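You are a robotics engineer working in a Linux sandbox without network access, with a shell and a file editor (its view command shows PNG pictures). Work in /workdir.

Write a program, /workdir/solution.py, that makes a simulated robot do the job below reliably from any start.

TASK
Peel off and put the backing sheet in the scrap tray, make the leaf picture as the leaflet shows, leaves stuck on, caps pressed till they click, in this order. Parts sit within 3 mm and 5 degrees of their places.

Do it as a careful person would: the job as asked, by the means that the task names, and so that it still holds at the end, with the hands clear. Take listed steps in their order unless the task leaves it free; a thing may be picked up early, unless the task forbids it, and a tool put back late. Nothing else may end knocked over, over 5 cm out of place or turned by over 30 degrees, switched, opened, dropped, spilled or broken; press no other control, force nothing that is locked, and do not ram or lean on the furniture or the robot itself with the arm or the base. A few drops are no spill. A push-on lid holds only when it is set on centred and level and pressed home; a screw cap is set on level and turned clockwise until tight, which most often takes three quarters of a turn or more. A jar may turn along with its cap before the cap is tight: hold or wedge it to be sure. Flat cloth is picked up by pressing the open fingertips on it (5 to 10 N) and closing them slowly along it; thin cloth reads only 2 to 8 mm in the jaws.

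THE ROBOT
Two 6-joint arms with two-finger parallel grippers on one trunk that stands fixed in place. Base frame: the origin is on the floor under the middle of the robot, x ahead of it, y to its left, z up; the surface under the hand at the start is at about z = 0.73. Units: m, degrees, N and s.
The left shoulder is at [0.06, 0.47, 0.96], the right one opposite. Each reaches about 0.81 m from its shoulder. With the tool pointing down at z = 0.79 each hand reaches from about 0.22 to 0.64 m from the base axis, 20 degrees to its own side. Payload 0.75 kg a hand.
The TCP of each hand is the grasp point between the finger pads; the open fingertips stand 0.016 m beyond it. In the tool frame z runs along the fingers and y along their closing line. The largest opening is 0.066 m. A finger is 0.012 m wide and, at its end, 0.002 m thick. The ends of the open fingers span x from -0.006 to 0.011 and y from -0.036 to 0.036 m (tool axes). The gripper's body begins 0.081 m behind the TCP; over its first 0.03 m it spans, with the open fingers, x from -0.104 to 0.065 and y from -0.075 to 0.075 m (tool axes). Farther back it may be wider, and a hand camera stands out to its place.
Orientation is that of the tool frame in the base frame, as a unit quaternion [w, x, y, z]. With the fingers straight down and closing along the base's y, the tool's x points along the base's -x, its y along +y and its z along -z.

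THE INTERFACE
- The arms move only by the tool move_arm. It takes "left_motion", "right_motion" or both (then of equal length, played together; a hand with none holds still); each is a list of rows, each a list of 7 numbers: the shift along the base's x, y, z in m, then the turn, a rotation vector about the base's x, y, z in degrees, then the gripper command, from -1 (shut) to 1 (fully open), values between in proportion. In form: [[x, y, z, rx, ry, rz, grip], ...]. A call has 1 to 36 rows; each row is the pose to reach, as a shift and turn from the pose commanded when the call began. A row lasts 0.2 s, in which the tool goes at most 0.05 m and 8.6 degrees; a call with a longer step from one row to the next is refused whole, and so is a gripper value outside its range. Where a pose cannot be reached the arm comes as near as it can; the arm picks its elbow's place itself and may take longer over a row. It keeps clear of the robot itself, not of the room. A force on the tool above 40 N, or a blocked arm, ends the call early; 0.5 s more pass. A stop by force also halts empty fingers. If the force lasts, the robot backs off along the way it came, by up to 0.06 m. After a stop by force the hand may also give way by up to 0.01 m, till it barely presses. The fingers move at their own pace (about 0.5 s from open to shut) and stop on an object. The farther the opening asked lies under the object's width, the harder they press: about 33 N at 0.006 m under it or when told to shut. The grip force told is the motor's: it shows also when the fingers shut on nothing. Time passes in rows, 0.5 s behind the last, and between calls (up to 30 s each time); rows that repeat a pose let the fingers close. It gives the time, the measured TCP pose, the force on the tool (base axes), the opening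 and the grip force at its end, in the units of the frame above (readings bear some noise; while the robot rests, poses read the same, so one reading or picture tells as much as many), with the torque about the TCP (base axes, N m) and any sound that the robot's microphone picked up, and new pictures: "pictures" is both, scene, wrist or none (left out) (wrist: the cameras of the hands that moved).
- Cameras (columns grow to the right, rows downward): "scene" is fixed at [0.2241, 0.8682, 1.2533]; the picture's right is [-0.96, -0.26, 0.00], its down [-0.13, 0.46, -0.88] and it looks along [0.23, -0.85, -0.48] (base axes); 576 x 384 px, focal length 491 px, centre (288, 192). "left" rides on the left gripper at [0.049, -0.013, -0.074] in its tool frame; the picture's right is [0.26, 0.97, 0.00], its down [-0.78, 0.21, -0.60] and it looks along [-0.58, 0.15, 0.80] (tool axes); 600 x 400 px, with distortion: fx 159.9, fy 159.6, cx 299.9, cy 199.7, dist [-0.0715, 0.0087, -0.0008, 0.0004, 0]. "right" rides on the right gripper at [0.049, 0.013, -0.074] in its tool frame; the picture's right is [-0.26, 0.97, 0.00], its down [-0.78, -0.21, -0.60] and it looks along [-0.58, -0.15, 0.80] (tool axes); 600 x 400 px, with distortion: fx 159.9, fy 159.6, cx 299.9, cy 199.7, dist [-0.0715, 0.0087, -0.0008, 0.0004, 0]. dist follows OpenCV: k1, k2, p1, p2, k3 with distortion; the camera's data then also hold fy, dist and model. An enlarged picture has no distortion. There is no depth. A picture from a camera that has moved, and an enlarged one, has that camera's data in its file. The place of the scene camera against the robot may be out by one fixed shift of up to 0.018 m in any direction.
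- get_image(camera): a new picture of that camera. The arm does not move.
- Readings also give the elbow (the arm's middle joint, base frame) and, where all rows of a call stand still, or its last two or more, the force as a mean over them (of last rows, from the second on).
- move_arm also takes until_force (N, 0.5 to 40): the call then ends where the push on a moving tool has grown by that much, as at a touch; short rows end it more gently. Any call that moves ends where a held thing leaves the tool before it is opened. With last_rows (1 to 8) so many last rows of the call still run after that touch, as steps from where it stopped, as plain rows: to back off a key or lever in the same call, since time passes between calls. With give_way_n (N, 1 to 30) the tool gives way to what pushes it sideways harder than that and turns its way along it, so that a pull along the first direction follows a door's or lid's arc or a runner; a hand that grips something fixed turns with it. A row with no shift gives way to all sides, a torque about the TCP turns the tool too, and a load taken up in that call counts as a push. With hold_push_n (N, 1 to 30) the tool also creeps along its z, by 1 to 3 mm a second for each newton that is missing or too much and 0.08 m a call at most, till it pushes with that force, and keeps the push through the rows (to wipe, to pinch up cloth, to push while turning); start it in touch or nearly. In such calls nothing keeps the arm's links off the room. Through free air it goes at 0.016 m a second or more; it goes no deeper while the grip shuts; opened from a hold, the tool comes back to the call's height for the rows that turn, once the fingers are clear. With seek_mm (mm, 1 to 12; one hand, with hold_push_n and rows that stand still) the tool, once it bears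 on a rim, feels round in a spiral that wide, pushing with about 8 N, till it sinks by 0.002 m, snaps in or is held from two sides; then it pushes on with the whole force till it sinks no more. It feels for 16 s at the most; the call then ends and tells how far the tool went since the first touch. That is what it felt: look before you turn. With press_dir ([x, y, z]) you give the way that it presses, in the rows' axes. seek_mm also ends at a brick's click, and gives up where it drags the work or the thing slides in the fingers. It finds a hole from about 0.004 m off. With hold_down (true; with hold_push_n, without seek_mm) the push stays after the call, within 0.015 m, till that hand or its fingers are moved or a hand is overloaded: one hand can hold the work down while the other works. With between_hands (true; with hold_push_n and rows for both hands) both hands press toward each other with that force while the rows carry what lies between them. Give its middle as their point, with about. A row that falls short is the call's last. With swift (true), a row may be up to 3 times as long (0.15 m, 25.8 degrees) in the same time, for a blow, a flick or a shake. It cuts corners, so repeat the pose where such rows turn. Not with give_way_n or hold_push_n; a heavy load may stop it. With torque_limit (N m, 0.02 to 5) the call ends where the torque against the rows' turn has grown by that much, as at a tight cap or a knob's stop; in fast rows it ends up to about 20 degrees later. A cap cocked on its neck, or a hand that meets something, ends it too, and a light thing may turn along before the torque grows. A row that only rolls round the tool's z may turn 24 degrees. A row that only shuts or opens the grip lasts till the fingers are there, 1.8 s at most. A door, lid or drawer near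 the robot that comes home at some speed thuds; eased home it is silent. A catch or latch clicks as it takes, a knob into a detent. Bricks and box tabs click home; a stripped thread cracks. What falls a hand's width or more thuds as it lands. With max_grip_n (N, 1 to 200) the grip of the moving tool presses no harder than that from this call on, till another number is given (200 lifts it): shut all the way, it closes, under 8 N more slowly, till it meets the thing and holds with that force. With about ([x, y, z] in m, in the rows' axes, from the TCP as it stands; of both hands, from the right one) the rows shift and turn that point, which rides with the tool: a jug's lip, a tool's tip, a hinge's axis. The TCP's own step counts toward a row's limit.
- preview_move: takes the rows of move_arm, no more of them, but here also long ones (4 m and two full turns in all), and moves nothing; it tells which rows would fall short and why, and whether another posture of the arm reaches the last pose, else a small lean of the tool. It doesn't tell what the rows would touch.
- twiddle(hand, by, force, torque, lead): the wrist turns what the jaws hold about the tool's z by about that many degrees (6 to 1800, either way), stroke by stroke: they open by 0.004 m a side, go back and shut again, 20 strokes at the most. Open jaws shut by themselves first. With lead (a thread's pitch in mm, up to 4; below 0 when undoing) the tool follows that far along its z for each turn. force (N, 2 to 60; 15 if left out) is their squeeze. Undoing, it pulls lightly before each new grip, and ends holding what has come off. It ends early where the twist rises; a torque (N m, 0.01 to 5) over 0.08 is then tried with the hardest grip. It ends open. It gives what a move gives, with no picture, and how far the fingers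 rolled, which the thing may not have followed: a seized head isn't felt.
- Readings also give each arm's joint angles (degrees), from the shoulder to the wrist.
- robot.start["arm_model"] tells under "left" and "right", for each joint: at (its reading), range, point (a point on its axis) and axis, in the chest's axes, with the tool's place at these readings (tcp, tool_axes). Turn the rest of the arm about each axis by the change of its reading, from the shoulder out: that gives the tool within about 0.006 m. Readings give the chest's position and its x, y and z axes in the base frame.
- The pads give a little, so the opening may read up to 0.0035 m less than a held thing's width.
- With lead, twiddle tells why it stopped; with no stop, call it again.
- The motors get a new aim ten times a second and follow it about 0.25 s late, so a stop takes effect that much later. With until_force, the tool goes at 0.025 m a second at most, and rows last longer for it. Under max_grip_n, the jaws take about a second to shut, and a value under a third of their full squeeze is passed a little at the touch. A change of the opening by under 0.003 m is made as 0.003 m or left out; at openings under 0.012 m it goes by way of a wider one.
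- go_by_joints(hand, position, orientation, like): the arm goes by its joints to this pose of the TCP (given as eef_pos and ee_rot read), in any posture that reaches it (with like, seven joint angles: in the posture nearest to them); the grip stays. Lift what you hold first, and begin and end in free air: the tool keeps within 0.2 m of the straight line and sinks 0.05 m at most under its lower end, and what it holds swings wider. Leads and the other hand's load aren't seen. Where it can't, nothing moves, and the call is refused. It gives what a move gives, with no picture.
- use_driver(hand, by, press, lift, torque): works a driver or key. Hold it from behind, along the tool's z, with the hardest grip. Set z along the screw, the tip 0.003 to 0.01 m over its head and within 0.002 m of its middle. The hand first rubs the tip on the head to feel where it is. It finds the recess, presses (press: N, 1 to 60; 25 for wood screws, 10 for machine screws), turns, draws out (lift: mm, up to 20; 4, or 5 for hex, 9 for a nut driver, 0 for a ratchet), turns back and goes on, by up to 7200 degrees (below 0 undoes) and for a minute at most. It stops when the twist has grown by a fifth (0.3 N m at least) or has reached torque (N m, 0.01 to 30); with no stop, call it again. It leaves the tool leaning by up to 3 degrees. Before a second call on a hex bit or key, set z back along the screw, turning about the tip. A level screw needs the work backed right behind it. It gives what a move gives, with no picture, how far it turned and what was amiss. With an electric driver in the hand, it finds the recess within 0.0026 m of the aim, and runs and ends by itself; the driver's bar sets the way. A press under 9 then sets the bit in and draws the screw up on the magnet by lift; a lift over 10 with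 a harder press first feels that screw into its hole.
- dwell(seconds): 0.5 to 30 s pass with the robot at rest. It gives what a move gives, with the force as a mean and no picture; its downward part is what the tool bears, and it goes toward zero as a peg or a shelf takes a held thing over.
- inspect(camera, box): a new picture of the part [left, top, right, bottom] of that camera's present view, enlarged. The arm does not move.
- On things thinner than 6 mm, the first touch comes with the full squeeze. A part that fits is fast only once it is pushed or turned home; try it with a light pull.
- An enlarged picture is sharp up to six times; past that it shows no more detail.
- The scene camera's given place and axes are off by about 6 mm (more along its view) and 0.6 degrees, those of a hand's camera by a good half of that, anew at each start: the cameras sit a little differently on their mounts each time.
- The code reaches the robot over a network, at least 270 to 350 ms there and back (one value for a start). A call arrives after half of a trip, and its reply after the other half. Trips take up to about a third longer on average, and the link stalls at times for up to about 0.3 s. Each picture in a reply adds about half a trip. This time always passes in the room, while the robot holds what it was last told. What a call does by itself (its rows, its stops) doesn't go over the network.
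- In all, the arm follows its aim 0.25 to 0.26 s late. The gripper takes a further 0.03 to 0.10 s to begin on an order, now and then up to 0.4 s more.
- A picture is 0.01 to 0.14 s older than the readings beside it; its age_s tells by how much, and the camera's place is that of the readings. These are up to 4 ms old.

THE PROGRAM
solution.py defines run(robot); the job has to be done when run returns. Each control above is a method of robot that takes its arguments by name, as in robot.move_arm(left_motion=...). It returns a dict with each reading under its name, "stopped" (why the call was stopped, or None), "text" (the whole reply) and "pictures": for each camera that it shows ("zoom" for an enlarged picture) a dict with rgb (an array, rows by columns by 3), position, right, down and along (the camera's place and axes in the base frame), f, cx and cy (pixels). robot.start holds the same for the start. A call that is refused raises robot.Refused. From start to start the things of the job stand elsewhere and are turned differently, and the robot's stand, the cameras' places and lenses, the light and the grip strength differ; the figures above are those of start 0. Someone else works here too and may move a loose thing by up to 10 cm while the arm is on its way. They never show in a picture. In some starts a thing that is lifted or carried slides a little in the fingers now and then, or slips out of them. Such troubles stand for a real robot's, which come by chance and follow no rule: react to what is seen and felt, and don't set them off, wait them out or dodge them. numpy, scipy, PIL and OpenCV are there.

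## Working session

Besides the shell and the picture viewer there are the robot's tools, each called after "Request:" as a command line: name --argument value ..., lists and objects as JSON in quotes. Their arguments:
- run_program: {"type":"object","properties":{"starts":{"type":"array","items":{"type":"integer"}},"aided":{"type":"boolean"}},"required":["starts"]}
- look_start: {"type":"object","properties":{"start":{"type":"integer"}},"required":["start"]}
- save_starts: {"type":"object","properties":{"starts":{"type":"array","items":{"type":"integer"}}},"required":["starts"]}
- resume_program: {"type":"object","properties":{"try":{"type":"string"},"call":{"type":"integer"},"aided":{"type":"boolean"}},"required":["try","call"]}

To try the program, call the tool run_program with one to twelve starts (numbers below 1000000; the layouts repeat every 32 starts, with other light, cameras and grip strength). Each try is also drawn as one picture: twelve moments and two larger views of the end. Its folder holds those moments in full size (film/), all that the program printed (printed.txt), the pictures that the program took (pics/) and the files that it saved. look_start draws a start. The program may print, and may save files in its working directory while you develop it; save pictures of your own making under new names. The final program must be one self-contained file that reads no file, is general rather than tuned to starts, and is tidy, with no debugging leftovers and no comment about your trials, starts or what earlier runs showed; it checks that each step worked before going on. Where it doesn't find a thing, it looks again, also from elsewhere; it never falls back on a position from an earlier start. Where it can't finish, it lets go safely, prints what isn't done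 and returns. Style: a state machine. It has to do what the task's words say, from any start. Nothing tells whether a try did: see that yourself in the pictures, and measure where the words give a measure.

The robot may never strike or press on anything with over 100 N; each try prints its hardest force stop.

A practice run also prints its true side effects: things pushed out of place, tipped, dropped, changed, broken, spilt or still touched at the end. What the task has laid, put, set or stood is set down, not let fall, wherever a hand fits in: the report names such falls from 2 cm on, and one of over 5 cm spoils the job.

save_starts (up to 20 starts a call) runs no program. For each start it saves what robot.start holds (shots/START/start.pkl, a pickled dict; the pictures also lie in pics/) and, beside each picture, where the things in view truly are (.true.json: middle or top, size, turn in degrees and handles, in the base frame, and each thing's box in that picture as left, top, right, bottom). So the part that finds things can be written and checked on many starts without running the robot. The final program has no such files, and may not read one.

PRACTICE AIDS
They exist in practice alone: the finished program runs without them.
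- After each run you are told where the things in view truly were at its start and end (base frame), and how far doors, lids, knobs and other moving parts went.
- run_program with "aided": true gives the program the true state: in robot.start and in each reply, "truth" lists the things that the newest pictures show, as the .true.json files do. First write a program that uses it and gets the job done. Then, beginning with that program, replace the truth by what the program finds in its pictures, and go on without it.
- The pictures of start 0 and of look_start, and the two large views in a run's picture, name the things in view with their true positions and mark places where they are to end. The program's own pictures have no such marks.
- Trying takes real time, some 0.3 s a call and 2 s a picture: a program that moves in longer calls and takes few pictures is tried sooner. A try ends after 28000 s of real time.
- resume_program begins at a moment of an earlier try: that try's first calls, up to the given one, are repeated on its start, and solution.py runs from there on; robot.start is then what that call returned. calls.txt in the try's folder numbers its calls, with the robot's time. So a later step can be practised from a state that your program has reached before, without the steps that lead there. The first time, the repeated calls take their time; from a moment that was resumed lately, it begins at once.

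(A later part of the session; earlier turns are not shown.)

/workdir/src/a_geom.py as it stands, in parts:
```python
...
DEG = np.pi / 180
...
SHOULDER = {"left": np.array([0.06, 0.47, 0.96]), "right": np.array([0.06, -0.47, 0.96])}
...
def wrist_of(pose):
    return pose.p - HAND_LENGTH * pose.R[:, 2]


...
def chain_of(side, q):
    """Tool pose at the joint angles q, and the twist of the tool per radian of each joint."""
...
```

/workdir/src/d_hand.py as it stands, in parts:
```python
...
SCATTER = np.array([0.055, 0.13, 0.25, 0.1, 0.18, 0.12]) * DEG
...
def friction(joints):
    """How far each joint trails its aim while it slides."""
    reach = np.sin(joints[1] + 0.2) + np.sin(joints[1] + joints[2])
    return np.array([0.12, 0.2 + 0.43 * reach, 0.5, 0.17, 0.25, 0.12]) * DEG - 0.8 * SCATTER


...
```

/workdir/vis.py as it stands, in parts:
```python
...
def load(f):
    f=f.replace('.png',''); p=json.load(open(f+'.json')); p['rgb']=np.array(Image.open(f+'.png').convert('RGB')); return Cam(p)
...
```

Request:
run_program --starts '[12,10,15,20,23,25,4]' --aided true

```text
start 12: the program ran to its end; ended at 73 s after 133 calls; force stops 0; side effects: none; picture: runs/035_start12/film.png
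truly, at the start (base frame, m): backing sheet middle [0.46, 0.072, 0.761], turned -90.0 degrees; scrap tray top [0.46, -0.173, 0.743], turned -90.0 degrees; inked leaf middle [0.29, 0.117, 0.75], turned -102.0 degrees; inked leaf middle [0.29, 0.207, 0.75], turned -75.0 degrees; inked leaf middle [0.29, -0.063, 0.75], turned -82.0 degrees; inked leaf middle [0.29, 0.027, 0.75], turned -110.0 degrees; window frame middle [0.46, 0.322, 0.743], turned -88.0 degrees; corner cap middle [0.21, 0.247, 0.736], turned 37.0 degrees; corner cap middle [0.294, 0.398, 0.745], turned -142.0 degrees; corner cap middle [0.216, -0.24, 0.739], turned -33.0 degrees; corner cap middle [0.27, -0.2, 0.745], turned 33.0 degrees; picture work board middle [0.4, 0.072, 0.738], turned -90.0 degrees; foil panel middle [0.46, 0.072, 0.751], turned -90.0 degrees; scrap tray middle [0.46, -0.173, 0.749], turned -90.0 degrees
truly, at the end (base frame, m): backing sheet middle [0.46, 0.072, 0.761], turned -90.0 degrees; scrap tray top [0.46, -0.173, 0.743], turned -90.0 degrees; inked leaf middle [0.29, 0.117, 0.75], turned -102.0 degrees; inked leaf middle [0.29, 0.207, 0.75], turned -75.0 degrees; inked leaf middle [0.29, -0.063, 0.75], turned -82.0 degrees; inked leaf middle [0.29, 0.027, 0.75], turned -110.0 degrees; window frame middle [0.46, 0.322, 0.743], turned -88.0 degrees; corner cap middle [0.21, 0.247, 0.736], turned 37.0 degrees; corner cap middle [0.294, 0.398, 0.745], turned -142.0 degrees; corner cap middle [0.216, -0.24, 0.739], turned -33.0 degrees; corner cap middle [0.27, -0.2, 0.745], turned 33.0 degrees; leaf pane middle [0.396, 0.558, 0.739], turned 0.0 degrees; leaf pane middle [0.394, 0.642, 0.739], turned -94.0 degrees; leaf pane middle [0.502, 0.546, 0.739], turned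 144.0 degrees; leaf pane middle [0.495, 0.624, 0.739], turned 38.0 degrees; scrap tray middle [0.46, -0.173, 0.749], turned -90.0 degrees

start 10: the program ran to its end; ended at 32 s after 19 calls; force stops 0; side effects: none; picture: runs/035_start10/film.png
truly, at the start (base frame, m): backing sheet middle [0.61, 0.072, 0.761], turned -90.0 degrees; scrap tray top [0.61, -0.173, 0.743], turned -90.0 degrees; inked leaf middle [0.44, 0.117, 0.75], turned -102.0 degrees; inked leaf middle [0.44, 0.207, 0.75], turned -75.0 degrees; inked leaf middle [0.44, -0.063, 0.75], turned -82.0 degrees; inked leaf middle [0.44, 0.027, 0.75], turned -110.0 degrees; window frame middle [0.62, 0.332, 0.743], turned -177.0 degrees; corner cap middle [0.452, 0.389, 0.745], turned 22.0 degrees; corner cap middle [0.36, 0.102, 0.736], turned -4.0 degrees; corner cap middle [0.391, -0.247, 0.745], turned -68.0 degrees; corner cap middle [0.45, -0.157, 0.745], turned -111.0 degrees; picture work board middle [0.55, 0.072, 0.738], turned -90.0 degrees; foil panel middle [0.61, 0.072, 0.751], turned -90.0 degrees; scrap tray middle [0.61, -0.173, 0.749], turned -90.0 degrees
truly, at the end (base frame, m): backing sheet middle [0.61, 0.072, 0.761], turned -90.0 degrees; inked leaf middle [0.44, 0.117, 0.75], turned -102.0 degrees; inked leaf middle [0.44, 0.207, 0.75], turned -75.0 degrees; inked leaf middle [0.44, -0.063, 0.75], turned -82.0 degrees; inked leaf middle [0.44, 0.027, 0.75], turned -110.0 degrees; window frame middle [0.62, 0.332, 0.743], turned -177.0 degrees; corner cap middle [0.452, 0.389, 0.745], turned 22.0 degrees; corner cap middle [0.36, 0.102, 0.736], turned -4.0 degrees; corner cap middle [0.391, -0.247, 0.745], turned -68.0 degrees; corner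 cap middle [0.45, -0.157, 0.745], turned -111.0 degrees; leaf pane middle [0.546, 0.558, 0.739], turned 0.0 degrees; leaf pane middle [0.544, 0.642, 0.739], turned -94.0 degrees

start 15: the program ran to its end; ended at 32 s after 19 calls; force stops 0; side effects: none; picture: runs/035_start15/film.png
truly, at the start (base frame, m): backing sheet middle [0.61, 0.122, 0.761], turned -90.0 degrees; scrap tray top [0.61, -0.123, 0.743], turned -90.0 degrees; inked leaf middle [0.44, 0.167, 0.75], turned -102.0 degrees; inked leaf middle [0.44, 0.257, 0.75], turned -75.0 degrees; inked leaf middle [0.44, -0.013, 0.75], turned -82.0 degrees; inked leaf middle [0.44, 0.077, 0.75], turned -110.0 degrees; window frame middle [0.61, 0.372, 0.743], turned -88.0 degrees; corner cap middle [0.363, 0.181, 0.736], turned -44.0 degrees; corner cap middle [0.366, 0.145, 0.736], turned -150.0 degrees; corner cap middle [0.377, -0.023, 0.745], turned 126.0 degrees; corner cap middle [0.456, -0.182, 0.745], turned 11.0 degrees; picture work board middle [0.55, 0.122, 0.738], turned -90.0 degrees; scrap tray middle [0.61, -0.123, 0.749], turned -90.0 degrees; foil panel middle [0.61, 0.122, 0.751], turned -90.0 degrees
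truly, at the end (base frame, m): backing sheet middle [0.61, 0.122, 0.761], turned -90.0 degrees; scrap tray top [0.61, -0.123, 0.743], turned -90.0 degrees; inked leaf middle [0.44, 0.167, 0.75], turned -102.0 degrees; inked leaf middle [0.44, 0.257, 0.75], turned -75.0 degrees; inked leaf middle [0.44, -0.013, 0.75], turned -82.0 degrees; inked leaf middle [0.44, 0.077, 0.75], turned -110.0 degrees; window frame middle [0.61, 0.372, 0.743], turned -88.0 degrees; corner cap middle [0.363, 0.181, 0.736], turned -44.0 degrees; corner cap middle [0.366, 0.145, 0.736], turned -150.0 degrees; corner cap middle [0.377, -0.023, 0.745], turned 126.0 degrees; corner cap middle [0.456, -0.182, 0.745], turned 11.0 degrees; leaf pane middle [0.546, 0.609, 0.739], turned 0.0 degrees; leaf pane middle [0.543, 0.692, 0.739], turned -94.0 degrees

start 20: the program ran to its end; ended at 32 s after 19 calls; force stops 0; side effects: none; picture: runs/035_start20/film.png
truly, at the start (base frame, m): backing sheet middle [0.46, -0.028, 0.761], turned -90.0 degrees; scrap tray top [0.46, -0.273, 0.743], turned -90.0 degrees; inked leaf middle [0.29, 0.017, 0.75], turned -102.0 degrees; inked leaf middle [0.29, 0.107, 0.75], turned -75.0 degrees; inked leaf middle [0.29, -0.163, 0.75], turned -82.0 degrees; inked leaf middle [0.29, -0.073, 0.75], turned -110.0 degrees; window frame middle [0.46, 0.222, 0.743], turned -88.0 degrees; corner cap middle [0.309, 0.299, 0.745], turned 138.0 degrees; corner cap middle [0.208, -0.07, 0.736], turned 0.0 degrees; corner cap middle [0.252, -0.226, 0.745], turned 11.0 degrees; corner cap middle [0.294, -0.37, 0.745], turned 5.0 degrees; scrap tray middle [0.46, -0.273, 0.749], turned -90.0 degrees; picture work board middle [0.4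, -0.028, 0.738], turned -90.0 degrees; foil panel middle [0.46, -0.028, 0.751], turned -90.0 degrees; leaf picture leaflet middle [0.716, -0.099, 0.863], turned -93.0 degrees
truly, at the end (base frame, m): backing sheet middle [0.46, -0.028, 0.761], turned -90.0 degrees; scrap tray top [0.46, -0.273, 0.743], turned -90.0 degrees; inked leaf middle [0.29, 0.017, 0.75], turned -102.0 degrees; inked leaf middle [0.29, 0.107, 0.75], turned -75.0 degrees; inked leaf middle [0.29, -0.163, 0.75], turned -82.0 degrees; inked leaf middle [0.29, -0.073, 0.75], turned -110.0 degrees; window frame middle [0.46, 0.222, 0.743], turned -88.0 degrees; corner cap middle [0.309, 0.299, 0.745], turned 138.0 degrees; corner cap middle [0.208, -0.07, 0.736], turned 0.0 degrees; corner cap middle [0.252, -0.226, 0.745], turned 11.0 degrees; corner cap middle [0.294, -0.37, 0.745], turned 5.0 degrees; leaf pane middle [0.396, 0.458, 0.739], turned 0.0 degrees; leaf pane middle [0.394, 0.542, 0.739], turned -94.0 degrees; leaf pane middle [0.502, 0.446, 0.739], turned 144.0 degrees; leaf pane middle [0.495, 0.524, 0.739], turned 38.0 degrees; scrap tray middle [0.46, -0.273, 0.749], turned -90.0 degrees

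start 23: the program ran to its end; ended at 33 s after 19 calls; force stops 0; side effects: none; picture: runs/035_start23/film.png
truly, at the start (base frame, m): backing sheet middle [0.51, 0.022, 0.761], turned -90.0 degrees; scrap tray top [0.491, -0.224, 0.743], turned -180.0 degrees; inked leaf middle [0.34, 0.067, 0.75], turned -102.0 degrees; inked leaf middle [0.34, 0.157, 0.75], turned -75.0 degrees; inked leaf middle [0.34, -0.113, 0.75], turned -82.0 degrees; inked leaf middle [0.34, -0.023, 0.75], turned -110.0 degrees; window frame middle [0.51, 0.272, 0.743], turned -88.0 degrees; corner cap middle [0.26, -0.018, 0.737], turned 85.0 degrees; corner cap middle [0.306, 0.393, 0.736], turned -175.0 degrees; corner cap middle [0.334, -0.348, 0.736], turned 83.0 degrees; corner cap middle [0.363, -0.286, 0.745], turned -91.0 degrees; foil panel middle [0.51, 0.022, 0.751], turned -90.0 degrees; picture work board middle [0.45, 0.022, 0.738], turned -90.0 degrees; leaf pane middle [0.446, 0.508, 0.739], turned 0.0 degrees; leaf pane middle [0.552, 0.496, 0.739], turned 144.0 degrees; scrap tray middle [0.491, -0.224, 0.749], turned -180.0 degrees
truly, at the end (base frame, m): backing sheet middle [0.51, 0.022, 0.761], turned -90.0 degrees; inked leaf middle [0.34, 0.067, 0.75], turned -102.0 degrees; inked leaf middle [0.34, 0.157, 0.75], turned -75.0 degrees; inked leaf middle [0.34, -0.113, 0.75], turned -82.0 degrees; inked leaf middle [0.34, -0.023, 0.75], turned -110.0 degrees; window frame middle [0.51, 0.272, 0.743], turned -88.0 degrees; corner cap middle [0.26, -0.018, 0.737], turned 85.0 degrees; corner cap middle [0.306, 0.393, 0.736], turned -175.0 degrees; corner cap middle [0.334, -0.348, 0.736], turned 83.0 degrees; corner cap middle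 [0.363, -0.286, 0.745], turned -91.0 degrees; leaf pane middle [0.446, 0.508, 0.739], turned 0.0 degrees; leaf pane middle [0.444, 0.592, 0.739], turned -94.0 degrees; leaf pane middle [0.552, 0.496, 0.739], turned 144.0 degrees; leaf pane middle [0.545, 0.574, 0.739], turned 38.0 degrees; scrap tray middle [0.491, -0.224, 0.749], turned -180.0 degrees

start 25: the program ran to its end; ended at 34 s after 19 calls; force stops 0; side effects: none; picture: runs/035_start25/film.png
truly, at the start (base frame, m): backing sheet middle [0.56, -0.078, 0.761], turned -90.0 degrees; scrap tray top [0.56, -0.323, 0.743], turned -90.0 degrees; inked leaf middle [0.39, -0.033, 0.75], turned -102.0 degrees; inked leaf middle [0.39, 0.057, 0.75], turned -75.0 degrees; inked leaf middle [0.39, -0.213, 0.75], turned -82.0 degrees; inked leaf middle [0.39, -0.123, 0.75], turned -110.0 degrees; window frame middle [0.56, 0.172, 0.743], turned -88.0 degrees; corner cap middle [0.36, 0.154, 0.745], turned -3.0 degrees; corner cap middle [0.414, 0.183, 0.745], turned 13.0 degrees; corner cap middle [0.354, -0.422, 0.745], turned 17.0 degrees; corner cap middle [0.428, -0.408, 0.745], turned -2.0 degrees; picture work board middle [0.5, -0.078, 0.738], turned -90.0 degrees; foil panel middle [0.56, -0.078, 0.751], turned -90.0 degrees; scrap tray middle [0.56, -0.323, 0.749], turned -90.0 degrees
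truly, at the end (base frame, m): backing sheet middle [0.56, -0.078, 0.761], turned -90.0 degrees; scrap tray top [0.56, -0.323, 0.743], turned -90.0 degrees; inked leaf middle [0.39, -0.033, 0.75], turned -102.0 degrees; inked leaf middle [0.39, 0.057, 0.75], turned -75.0 degrees; inked leaf middle [0.39, -0.213, 0.75], turned -82.0 degrees; inked leaf middle [0.39, -0.123, 0.75], turned -110.0 degrees; window frame middle [0.56, 0.172, 0.743], turned -88.0 degrees; corner cap middle [0.36, 0.154, 0.745], turned -3.0 degrees; corner cap middle [0.414, 0.183, 0.745], turned 13.0 degrees; corner cap middle [0.354, -0.422, 0.745], turned 17.0 degrees; corner cap middle [0.428, -0.408, 0.745], turned -2.0 degrees; leaf pane middle [0.496, 0.408, 0.739], turned 0.0 degrees; leaf pane middle [0.494, 0.492, 0.739], turned -94.0 degrees; scrap tray middle [0.56, -0.323, 0.749], turned -90.0 degrees; leaf pane middle [0.595, 0.474, 0.739], turned 38.0 degrees; leaf pane middle [0.602, 0.396, 0.739], turned 144.0 degrees

start 4: the program ran to its end; ended at 34 s after 19 calls; force stops 0; side effects: none; picture: runs/035_start4/film.png
truly, at the start (base frame, m): backing sheet middle [0.51, 0.072, 0.761], turned -90.0 degrees; scrap tray top [0.51, -0.173, 0.743], turned -90.0 degrees; inked leaf middle [0.34, 0.117, 0.75], turned -102.0 degrees; inked leaf middle [0.34, 0.207, 0.75], turned -75.0 degrees; inked leaf middle [0.34, -0.063, 0.75], turned -82.0 degrees; inked leaf middle [0.34, 0.027, 0.75], turned -110.0 degrees; window frame middle [0.51, 0.322, 0.743], turned -88.0 degrees; corner cap middle [0.368, 0.451, 0.736], turned 170.0 degrees; corner cap middle [0.261, 0.036, 0.736], turned -138.0 degrees; corner cap middle [0.29, -0.169, 0.745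], turned -153.0 degrees; corner cap middle [0.263, -0.034, 0.737], turned 96.0 degrees; picture work board middle [0.45, 0.072, 0.738], turned -90.0 degrees; scrap tray middle [0.51, -0.173, 0.749], turned -90.0 degrees; foil panel middle [0.51, 0.072, 0.751], turned -90.0 degrees
truly, at the end (base frame, m): backing sheet middle [0.51, 0.072, 0.761], turned -90.0 degrees; scrap tray top [0.51, -0.173, 0.743], turned -90.0 degrees; inked leaf middle [0.34, 0.117, 0.75], turned -102.0 degrees; inked leaf middle [0.34, 0.207, 0.75], turned -75.0 degrees; inked leaf middle [0.34, -0.063, 0.75], turned -82.0 degrees; inked leaf middle [0.34, 0.027, 0.75], turned -110.0 degrees; window frame middle [0.51, 0.322, 0.743], turned -88.0 degrees; corner cap middle [0.368, 0.451, 0.736], turned 170.0 degrees; corner cap middle [0.261, 0.036, 0.736], turned -138.0 degrees; corner cap middle [0.29, -0.169, 0.745], turned -153.0 degrees; corner cap middle [0.263, -0.034, 0.737], turned 96.0 degrees; leaf pane middle [0.446, 0.558, 0.739], turned 0.0 degrees; leaf pane middle [0.443, 0.642, 0.739], turned -94.0 degrees; leaf pane middle [0.551, 0.547, 0.739], turned 144.0 degrees; leaf pane middle [0.545, 0.624, 0.739], turned 38.0 degrees; scrap tray middle [0.51, -0.173, 0.749], turned -90.0 degrees
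```

```bash
cd /workdir && cut -c1-600 runs/035_start12/out.txt; python - <<'E'
import pickle,itertools
res=pickle.load(open('runs/035_start12/probe.pkl','rb'))
for k,g in itertools.groupby(res,lambda r:r[:2]): print(k,' '.join('%d:%s%s'%(r[2],'%.3f'%r[4] if r[4] else '-','' if r[3] and 'body' in r[3] else '*') for r in g))
E
```

```text
{'stopped': None, 'text': "left hand would fall short: row 3 (row 3: the arm would meet the robot's body; short by 0.144 m and 0.0 degrees; no clear posture reaches the last pose from here)", 'left hand would fall short': "row 3 (row 3: the arm would meet the robot's body; short by 0.144 m and 0.0 degrees; no clear posture reaches the last pose from here)", 'pictures': {}}
(0.732, -30) -80:0.243 -50:0.216 -25:0.193 0:0.173 25:0.195 50:0.218 80:0.247
(0.732, -18) -80:0.247 -50:0.225 -25:0.206 0:0.200 25:0.206 50:0.226 80:0.250
(0.732, -12) -80:0.248 -50:0.231 -25:0.214 0:0.213 25:0.214 50:0.233 80:0.252
(0.732, -6) -80:0.250 -50:0.236 -25:0.225 0:0.225 25:0.220 50:0.239 80:0.253
(0.732, 0) -80:0.252 -50:0.243 -25:0.237 0:0.239 25:0.229 50:0.245 80:0.255
(0.732, 6) -80:0.254 -50:0.249 -25:0.247 0:0.250 25:0.239 50:0.251 80:0.257
(0.732, 12) -25:0.256 0:0.260 25:0.247 50:0.257 80:0.258
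(0.732, 24) -25:0.271 0:0.275 25:0.263 50:0.272 80:0.262
(0.732, 42) -25:0.298 0:0.317 25:0.306 50:0.290 80:0.267
(0.77, -30) -80:0.232 -50:0.214 -25:0.198 0:0.184 25:0.198 50:0.216 80:0.234
(0.77, -18) -80:0.234 -50:0.221 -25:0.203 0:0.184 25:0.204 50:0.224 80:0.235
(0.77, -12) -80:0.235 -50:0.226 -25:0.208 0:0.186 25:0.209 50:0.228 80:0.236
(0.77, -6) -80:0.236 -50:0.230 -25:0.214 0:0.193 25:0.216 50:0.233 80:0.237
(0.77, 0) -80:0.237 -50:0.236 -25:0.221 0:0.200 25:0.224 50:0.237 80:0.239
(0.77, 6) -80:0.240 -50:0.241 -25:0.229 0:0.208 25:0.230 50:0.243 80:0.242
(0.77, 12) -25:0.236 0:0.215 25:0.237 50:0.247 80:0.242
(0.77, 24) -25:0.261 0:0.265 25:0.254 50:0.256 80:0.246
(0.77, 42) -25:0.287 0:0.290 25:0.276 50:0.281 80:0.264
```

```bash
cd /workdir && cat > t14.py <<'E'
from lab import *
for f in sorted(glob.glob('runs/02[189]*/mot.pkl'))+['runs/031_start11/mot.pkl']:
    M=pickle.load(open(f,'rb'))
    for side in ('left','right'):
        X=[];Y=[]
        for m in M:
            if m['side']!=side or m['stop'] or len(m['aims'])<5: continue
            a=np.vstack([m['a0'],m['aims']]); d=a[-1]-a[-4]; q=m['q']; p=chain_of(side,q)[0]
            if p.p[2]<0.775: continue
            w=wrist_of(p)-SHOULDER[side]; r=np.hypot(*w[:2]); t=np.hypot(*(p.p-SHOULDER[side])[:2])-r
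            X.append((r,t,np.sin(q[1]+q[2]),*np.sign(d)*(np.abs(d)>.1*DEG),*(friction(q)+.8*SCATTER))); Y.append((a[-1]-q)/DEG)
        if len(X)<14: continue
        X=np.array(X);Y=np.array(Y); s=''
        for j,cols in ((1,[0,1]),(2,[2,1]),(4,[1])):
            ok=X[:,3+j]!=0; y=(Y[:,j]-X[:,3+j]*X[:,9+j]/DEG)[ok]; A=np.c_[np.ones(ok.sum()),X[ok][:,cols]]
            c=np.linalg.solve(A.T@A+1e-4*np.eye(A.shape[1]),A.T@y); s+=' | j%d sd %.2f->%.2f %s'%(j,y.std(),(y-A@c).std(),c)
        print(f[5:16],side[0],len(X),s)
E
python t14.py
```

```text
021_start1/ l 15  | j1 sd 0.61->0.42 [  1.58  -2.25 -12.46] | j2 sd 0.70->0.59 [  1.61  -0.93 -17.32] | j4 sd 0.69->0.61 [-1.47 15.58]
021_start1/ r 17  | j1 sd 0.33->0.18 [ 1.72 -2.56 -3.16] | j2 sd 0.56->0.56 [-0.27 -1.41 -0.2 ] | j4 sd 0.52->0.52 [ 0.58 -1.27]
```

```bash
cd /workdir; ls; wc -l src/*.py dbg.py exp.py lab.py; cat src/a_geom.py src/b_vision.py
```

```text
__pycache__
build.sh
caps.py
dbg.py
dev.py
dev2.py
exp.py
fing.py
lab.py
masks.pkl
mont.py
pics
runs
shots
sim.py
solution.py
src
start0
t1.py
t10.py
t11.py
t12.py
t13.py
t14.py
t2.py
t3.py
t4.py
t5.py
t6.py
t7.py
t8.py
t9.py
tab.py
trk.py
vis.py
vv.py
  129 src/a_geom.py
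  247 src/b_vision.py
  280 src/c_parts.py
  211 src/d_hand.py
   50 src/e_plan.py
   33 src/f_scene.py
  166 src/g_job.py
   58 dbg.py
   28 exp.py
   42 lab.py
 1244 total
import cv2
import numpy as np
from scipy.ndimage import gaussian_filter1d, maximum_filter, uniform_filter
from scipy.spatial.transform import Rotation

MM = 0.001
DEG = np.pi / 180
UP = np.array([0.0, 0.0, 1.0])


# ---------------------------------------------------------------- geometry

def turn(vector):
    """Rotation matrix of a rotation vector (radians)."""
    return cv2.Rodrigues(np.asarray(vector, float))[0]


def turn_of(matrix):
    return Rotation.from_matrix(matrix).as_rotvec()


def unit(v):
    v = np.asarray(v, float)
    return v / np.maximum(np.linalg.norm(v, axis=-1, keepdims=True), 1e-12)


def norm(v):
    return float(np.linalg.norm(v))


def wrap(angle, period=2 * np.pi):
    return (angle + period / 2) % period - period / 2


def bearing(v):
    return float(np.arctan2(v[1], v[0]))


def along(angle):
    return np.array([np.cos(angle), np.sin(angle), 0.0])


class Pose:
    """A place and an orientation; a @ b composes, pose(points) transforms."""

    def __init__(self, p=(0, 0, 0), R=None):
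        self.p = np.array(p, float)
        self.R = np.eye(3) if R is None else np.array(R, float)

    @staticmethod
    def flat(x, y, z, yaw=0.0):
        return Pose((x, y, z), turn(UP * yaw))

    def __matmul__(self, other):
        return Pose(self.p + self.R @ other.p, self.R @ other.R)

    def __call__(self, points):
        return np.asarray(points, float) @ self.R.T + self.p

    def __sub__(self, other):
        """The shift and turn, in outer axes, that bring other here."""
        return np.r_[self.p - other.p, turn_of(self.R @ other.R.T)]

    def inverse(self):
        return Pose(-self.R.T @ self.p, self.R.T)

    def moved(self, twist):
        return Pose(self.p + twist[:3], turn(twist[3:]) @ self.R)

    def shifted(self, shift):
        return Pose(self.p + shift, self.R)

    def raised(self, height):
        return self.shifted(UP * height)

    @property
    def yaw(self):
        return bearing(self.R[:, 0])

    @property
    def lean(self):
        """Angle between the z axis and the vertical."""
        return float(np.arccos(np.clip(self.R[2, 2], -1, 1)))


# ---------------------------------------------------------------- the arm

SHOULDER = {"left": np.array([0.06, 0.47, 0.96]), "right": np.array([0.06, -0.47, 0.96])}
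UPPER_ARM = np.array([0.06, 0.0, 0.3])
FOREARM = 0.3
HAND_LENGTH = 0.1998
POINTING_DOWN = np.diag([-1.0, 1.0, -1.0])


def tool_axes(heading, tilt=0.0):
    """Fingers down, closing line level, then leaning by tilt toward heading."""
    return turn(UP * heading) @ turn([0, -tilt, 0]) @ POINTING_DOWN


def wrist_of(pose):
    return pose.p - HAND_LENGTH * pose.R[:, 2]


def joints_of(side, pose):
    """Waist, shoulder, elbow and the three wrist angles that give a tool pose."""
    w = wrist_of(pose) - SHOULDER[side]
    upper = norm(UPPER_ARM)
    span = np.clip(norm(w), 0.05, upper + FOREARM - 1e-7)
    line = np.arctan2(np.hypot(w[0], w[1]), w[2])
    at_shoulder = np.arccos((upper ** 2 + span ** 2 - FOREARM ** 2) / (2 * upper * span))
    at_wrist = np.arccos((FOREARM ** 2 + span ** 2 - upper ** 2) / (2 * FOREARM * span))
    shoulder = line - at_shoulder - np.arctan2(UPPER_ARM[0], UPPER_ARM[2])
    forearm = line + at_wrist
    m = (turn(UP * bearing(w)) @ turn([0, forearm, 0])).T @ pose.R
    return np.array([bearing(w), shoulder, forearm - shoulder, np.arctan2(m[1, 2], m[0, 2]),
                     np.arccos(np.clip(m[2, 2], -1, 1)), np.arctan2(m[2, 1], -m[2, 0])])


def chain_of(side, q):
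    """Tool pose at the joint angles q, and the twist of the tool per radian of each joint."""
    axes = ([0, 0, 1], [0, 1, 0], [0, 1, 0], [0, 0, 1], [0, 1, 0], [0, 0, 1])
    links = ([0, 0, 0], UPPER_ARM, [0, 0, FOREARM], [0, 0, 0], [0, 0, 0], [0, 0, HAND_LENGTH])
    pose, hinges = Pose(SHOULDER[side]), []
    for angle, axis, link in zip(q, axes, links):
        hinges.append((pose.p, pose.R @ axis))
        pose = pose @ Pose(R=turn(np.multiply(axis, angle))) @ Pose(link)
    return pose, np.array([np.r_[np.cross(a, pose.p - p), a] for p, a in hinges]).T


# ---------------------------------------------------------------- pictures

def without_specks(image, width):
    size = int(width / 2) * 2 + 1
    return cv2.morphologyEx(image, cv2.MORPH_OPEN, cv2.getStructuringElement(cv2.MORPH_ELLIPSE, (size, size)))


def with_blueness(rgb):
    return np.dstack([rgb, np.minimum(150 * (rgb[..., 2] + 6) / (rgb[..., 0] + 6), 255)])


class View:
    """One picture with its lens; pose is the camera's (x right, y down, z along).

    Colours have a fourth channel, blue against red, which shadows leave alone."""

    def __init__(self, picture, pose=None):
        self.rgb = picture["rgb"]
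        self.colour = with_blueness(self.rgb.astype(np.float32))
        self.focal = np.array([picture["f"], picture.get("fy", picture["f"])], float)
        self.centre = np.array([picture["cx"], picture["cy"]], float) - 0.5
        self.dist = np.array(picture.get("dist", np.zeros(5)), float)
        self.size = np.array(self.rgb.shape[1::-1])
        u, _, v = np.linalg.svd(np.array([picture["right"], picture["down"], picture["along"]]).T)
        self.told = Pose(picture["position"], u @ v)
        self.pose = pose or self.told
        self.hidden = np.zeros(self.rgb.shape[:2], np.uint8)

    def _bend(self, x, y):
        k1, k2, p1, p2, k3 = self.dist
        r2 = x * x + y * y
        return (1 + r2 * (k1 + r2 * (k2 + r2 * k3)), 2 * p1 * x * y + p2 * (r2 + 2 * x * x),
                p1 * (r2 + 2 * y * y) + 2 * p2 * x * y)

    def pixels_of(self, local):
        """Pixels of points given in the camera's own frame."""
        z = np.maximum(local[..., 2], np.maximum(np.hypot(local[..., 0], local[..., 1]) / 3.2, 1e-6))
        x, y = local[..., 0] / z, local[..., 1] / z
        k, dx, dy = self._bend(x, y)
        return np.stack([x * k + dx, y * k + dy], -1) * self.focal + self.centre

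    def project(self, points):
        return self.pixels_of(self.pose.inverse()(points))

    def rays(self, pixels):
        seen = (np.asarray(pixels, float) - self.centre) / self.focal
        x, y = seen[..., 0], seen[..., 1]
        for _ in range(25):
            k, dx, dy = self._bend(x, y)
            x, y = (seen[..., 0] - dx) / k, (seen[..., 1] - dy) / k
        return np.stack([x, y, np.ones_like(x)], -1) @ self.pose.R.T

    def on_level(self, pixels, z):
        rays = self.rays(pixels)
        return self.pose.p + rays * ((z - self.pose.p[2]) / np.minimum(rays[..., 2:], -1e-3))

    def shows(self, pixels, margin=3):
        ok = np.all((pixels >= margin) & (pixels <= self.size - 1 - margin), axis=-1)
        at = np.clip(pixels, 0, self.size - 1).astype(int)
        return ok & (self.hidden[at[..., 1], at[..., 0]] == 0)

    def sample(self, pixels, speck=0):
        """Colours at the pixels, with light specks up to this many pixels wide taken out."""
        at = pixels.astype(np.float32)
        return cv2.remap(without_specks(self.colour, speck), at[..., 0], at[..., 1], cv2.INTER_LINEAR,
                         borderMode=cv2.BORDER_REPLICATE)

    def hide(self, corners, margin=0.002):
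        """Masks the convex body with these corners."""
        local = self.pose.inverse()(corners)
        steps = np.linspace(0, 1, 7)[:, None, None, None]
        pixels = self.pixels_of(local[:, None] * steps + local[None] * (1 - steps)).reshape(-1, 2)
        hull = cv2.convexHull(np.clip(pixels, -3000, 3000).astype(np.int32))
        cv2.fillConvexPoly(self.hidden, hull, 1)
        width = 2 * margin * self.focal[0] / max(np.linalg.norm(local, axis=1).mean(), 0.08)
        cv2.polylines(self.hidden, [hull], True, 1, max(1, int(width)))


class Edges:
    """Points on a body's visible edges, with their direction and outward side.

    The colour, weighted by contrast, grows outward across the edge."""

    def __init__(self, points, tangents, outward, contrast):
        self.points = np.asarray(points, float).reshape(-1, 3)
        self.tangents, self.outward = (np.broadcast_to(a, self.points.shape) for a in (tangents, outward))
        self.contrast = np.broadcast_to(contrast, (len(self.points), 4))

    def parts(self):
        return self.points, self.tangents, self.outward, self.contrast

    def __add__(self, other):
        return Edges(*(np.vstack(pair) for pair in zip(self.parts(), other.parts())))

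    def __getitem__(self, keep):
        return Edges(*(a[keep] for a in self.parts()))

    def placed(self, pose):
        return Edges(pose(self.points), self.tangents @ pose.R.T, self.outward @ pose.R.T, self.contrast)


class Body:
    """Something with a pose to be fitted; spread holds the twists (columns) of one standard deviation.

    shape(eye) gives its edges, in its own frame, as they are seen from eye. Light markings on it are up to
    speck wide."""

    speck = 0.0

    def __init__(self, pose, spread=None, shape=None):
        self.pose = pose
        self.spread = np.zeros((6, 0)) if spread is None else spread
        self.shape = shape
        self.support = 0.0
        self.in_sight = 0

    def loosen(self, spread):
        axes, sizes, _ = np.linalg.svd(np.hstack([self.spread, spread]), full_matrices=False)
        self.spread = (axes * sizes)[:, sizes > 1e-7]

    def covers(self, points, eye):
        """Which of the points it hides from the eye."""
        return np.zeros(len(points), bool)

    def edges_in(self, view, others=()):
        edges = self.shape(self.pose.inverse()(view.pose.p)).placed(self.pose)
        local = view.pose.inverse()(edges.points)
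        edges = edges[(local[:, 2] > 0.01) & view.shows(view.pixels_of(local))]
        for other in others:
            if other is not self and len(edges.points):
                edges = edges[~other.covers(edges.points, view.pose.p)]
        return edges

    @property
    def match(self):
        """The share of the edges in sight that were found."""
        return self.support / max(self.in_sight, 1)

    @property
    def doubt(self):
        """Standard deviation of each of the six coordinates."""
        return np.linalg.norm(self.spread, axis=1)


def spread_of(shift=0.0, angle=0.0):
    """Spread with independent shifts along and turns about the outer axes."""
    sigma = np.r_[np.broadcast_to(shift, 3), np.broadcast_to(angle, 3)]
    return np.diag(sigma)[:, sigma > 0]


def lying(shift, yaw):
    return spread_of((shift, shift, 0), (0, 0, yaw))


def edge_candidates(view, pixels, normals, contrast, reach, speck):
    """The four best steps in colour along each normal: their offsets (pixels) and strengths (0 to 1)."""
    offsets = np.arange(-reach - 3, reach + 3.01, 0.5)
    line = pixels[:, None] + offsets[:, None] * normals[:, None]
    aside = 1.2 * np.c_[-normals[:, 1], normals[:, 0]][:, None]
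    colours = sum(np.split(view.sample(np.vstack([line - aside, line, line + aside]), speck), 3)) / 3
    slope = gaussian_filter1d(colours, 1.8, axis=1, order=1)
    step = 6 * (slope * contrast[:, None]).sum(-1)
    strength = (6 * slope / (gaussian_filter1d(colours, 3.0, axis=1) + 12) * contrast[:, None]).sum(-1)
    before, here, after = step[:, 5:-7], step[:, 6:-6], step[:, 7:-5]
    peak = (here >= before) & (here > after) & (here > 4) & view.shows(line[:, 6:-6], 1)
    where = offsets[6:-6] + 0.25 * (before - after) / np.minimum(before - 2 * here + after, -1e-6)
    strength = np.where(peak & (strength[:, 6:-6] > 0.08), strength[:, 6:-6], 0)
    best = np.argsort(-strength, axis=1)[:, :4]
    strength = np.take_along_axis(strength, best, 1)
    strength = np.minimum(strength / np.maximum(0.3, 0.6 * strength[:, :1]), 1)
    return np.take_along_axis(where, best, 1), strength


def fit_edges(views, bodies, carrier=None, screens=(), tries=24):
    """Moves the bodies, and the carrier of the cameras, till their edges lie on those in the views.

    Their poses and spreads are the prior and become the result; screens only hide. Returns the coordinates
    of the carrier's correction along its prior spread, and their covariance."""
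    carrier = carrier or Body(Pose())
    everyone = [carrier] + list(bodies)
    priors = [b.pose for b in everyone]
    mounts = [carrier.pose.inverse() @ v.pose for v in views]
    ends = np.cumsum([0] + [b.spread.shape[1] for b in everyone])
    slots = [slice(a, b) for a, b in zip(ends, ends[1:])]
    z, covariance = np.zeros(ends[-1]), np.eye(ends[-1])
    rng = np.random.default_rng(0)

    def place():
        for body, prior, slot in zip(everyone, priors, slots):
            body.pose = prior.moved(body.spread @ z[slot])
        for view, mount in zip(views, mounts):
            view.pose = carrier.pose @ mount

    def measure(view, index, narrowing):
        body = everyone[index]
        edges = body.edges_in(view, [*bodies, *screens])
        if len(edges.points) == 0:
            return None
        pixels = view.project(edges.points)
        per_metre = np.stack([view.project(edges.points + 1e-5 * e) - pixels for e in np.eye(3)], -1) / 1e-5
        tangents = unit(np.einsum("nij,nj->ni", per_metre, edges.tangents))
        normals = np.c_[tangents[:, 1], -tangents[:, 0]]
        normals *= np.sign(np.einsum("ni,nij,nj->n", normals, per_metre, edges.outward) + 1e-12)[:, None]
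        pull = np.einsum("ni,nij->nj", normals, per_metre)
        rows = np.zeros((len(pixels), len(z)))
        for who, sign in ((0, -1), (index, 1)):
            arm = edges.points - everyone[who].pose.p
            rows[:, slots[who]] = sign * np.c_[pull, np.cross(arm, pull)] @ everyone[who].spread
        reach = np.clip(2.5 * narrowing * np.linalg.norm(rows, axis=1), 3, 70)
        scale = np.linalg.norm(pull, axis=1)
        where, strength = edge_candidates(view, pixels, normals, edges.contrast, int(reach.max()),
                                          body.speck * np.median(scale))
        strength = strength * (np.abs(where) <= reach[:, None])
        grain = np.maximum(np.clip(view.focal[0] / 700, 0.7, 1.3), scale * (0.0002 + body.speck / 10))
        return rows, where, strength, reach, grain, np.full(len(pixels), index)

    for body in bodies:
        body.support, body.in_sight = 0.0, 0
    for narrowing in (1.0, 0.25, 0.0):
        found = [measure(v, i, narrowing) for v in views for i in range(1, len(everyone))]
        found = [f for f in found if f]
        if not found:
            break
        rows, where, strength, reach, grain, owner = (np.concatenate(a) for a in zip(*found))
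        each = np.arange(len(rows))

        def descend(step):
            for share in (1 / 3, 1 / 4, 1 / 6, 1 / 9, 1 / 14, 1 / 24, 0, 0):
                scale = np.maximum(reach * share, grain)
                fits = strength / (1 + ((where - (rows @ step)[:, None]) / scale[:, None]) ** 2) ** 2
                pick = fits.argmax(1)
                weighted = rows.T * (fits[each, pick] / scale ** 2 / 2)
                information = weighted @ rows + np.eye(len(z))
                step = np.linalg.solve(information, weighted @ where[each, pick] - z)
            return fits[each, pick].sum() - 0.5 * (z + step) @ (z + step), step, information, fits[each, pick]

        starts = [np.zeros(len(z))] + [0.9 * rng.normal(size=len(z)) for _ in range(tries * (narrowing == 1))]
        _, step, information, fits = max((descend(s) for s in starts), key=lambda result: result[0])
        z, covariance = z + step, np.linalg.inv(information)
        place()
        for index, body in enumerate(everyone):
            body.support, body.in_sight = float(fits[owner == index].sum()), int((owner == index).sum())
    for body, slot in zip(everyone, slots):
        body.spread = body.spread @ np.linalg.cholesky(covariance[slot, slot])
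    return z[slots[0]], covariance[slots[0], slots[0]]
```

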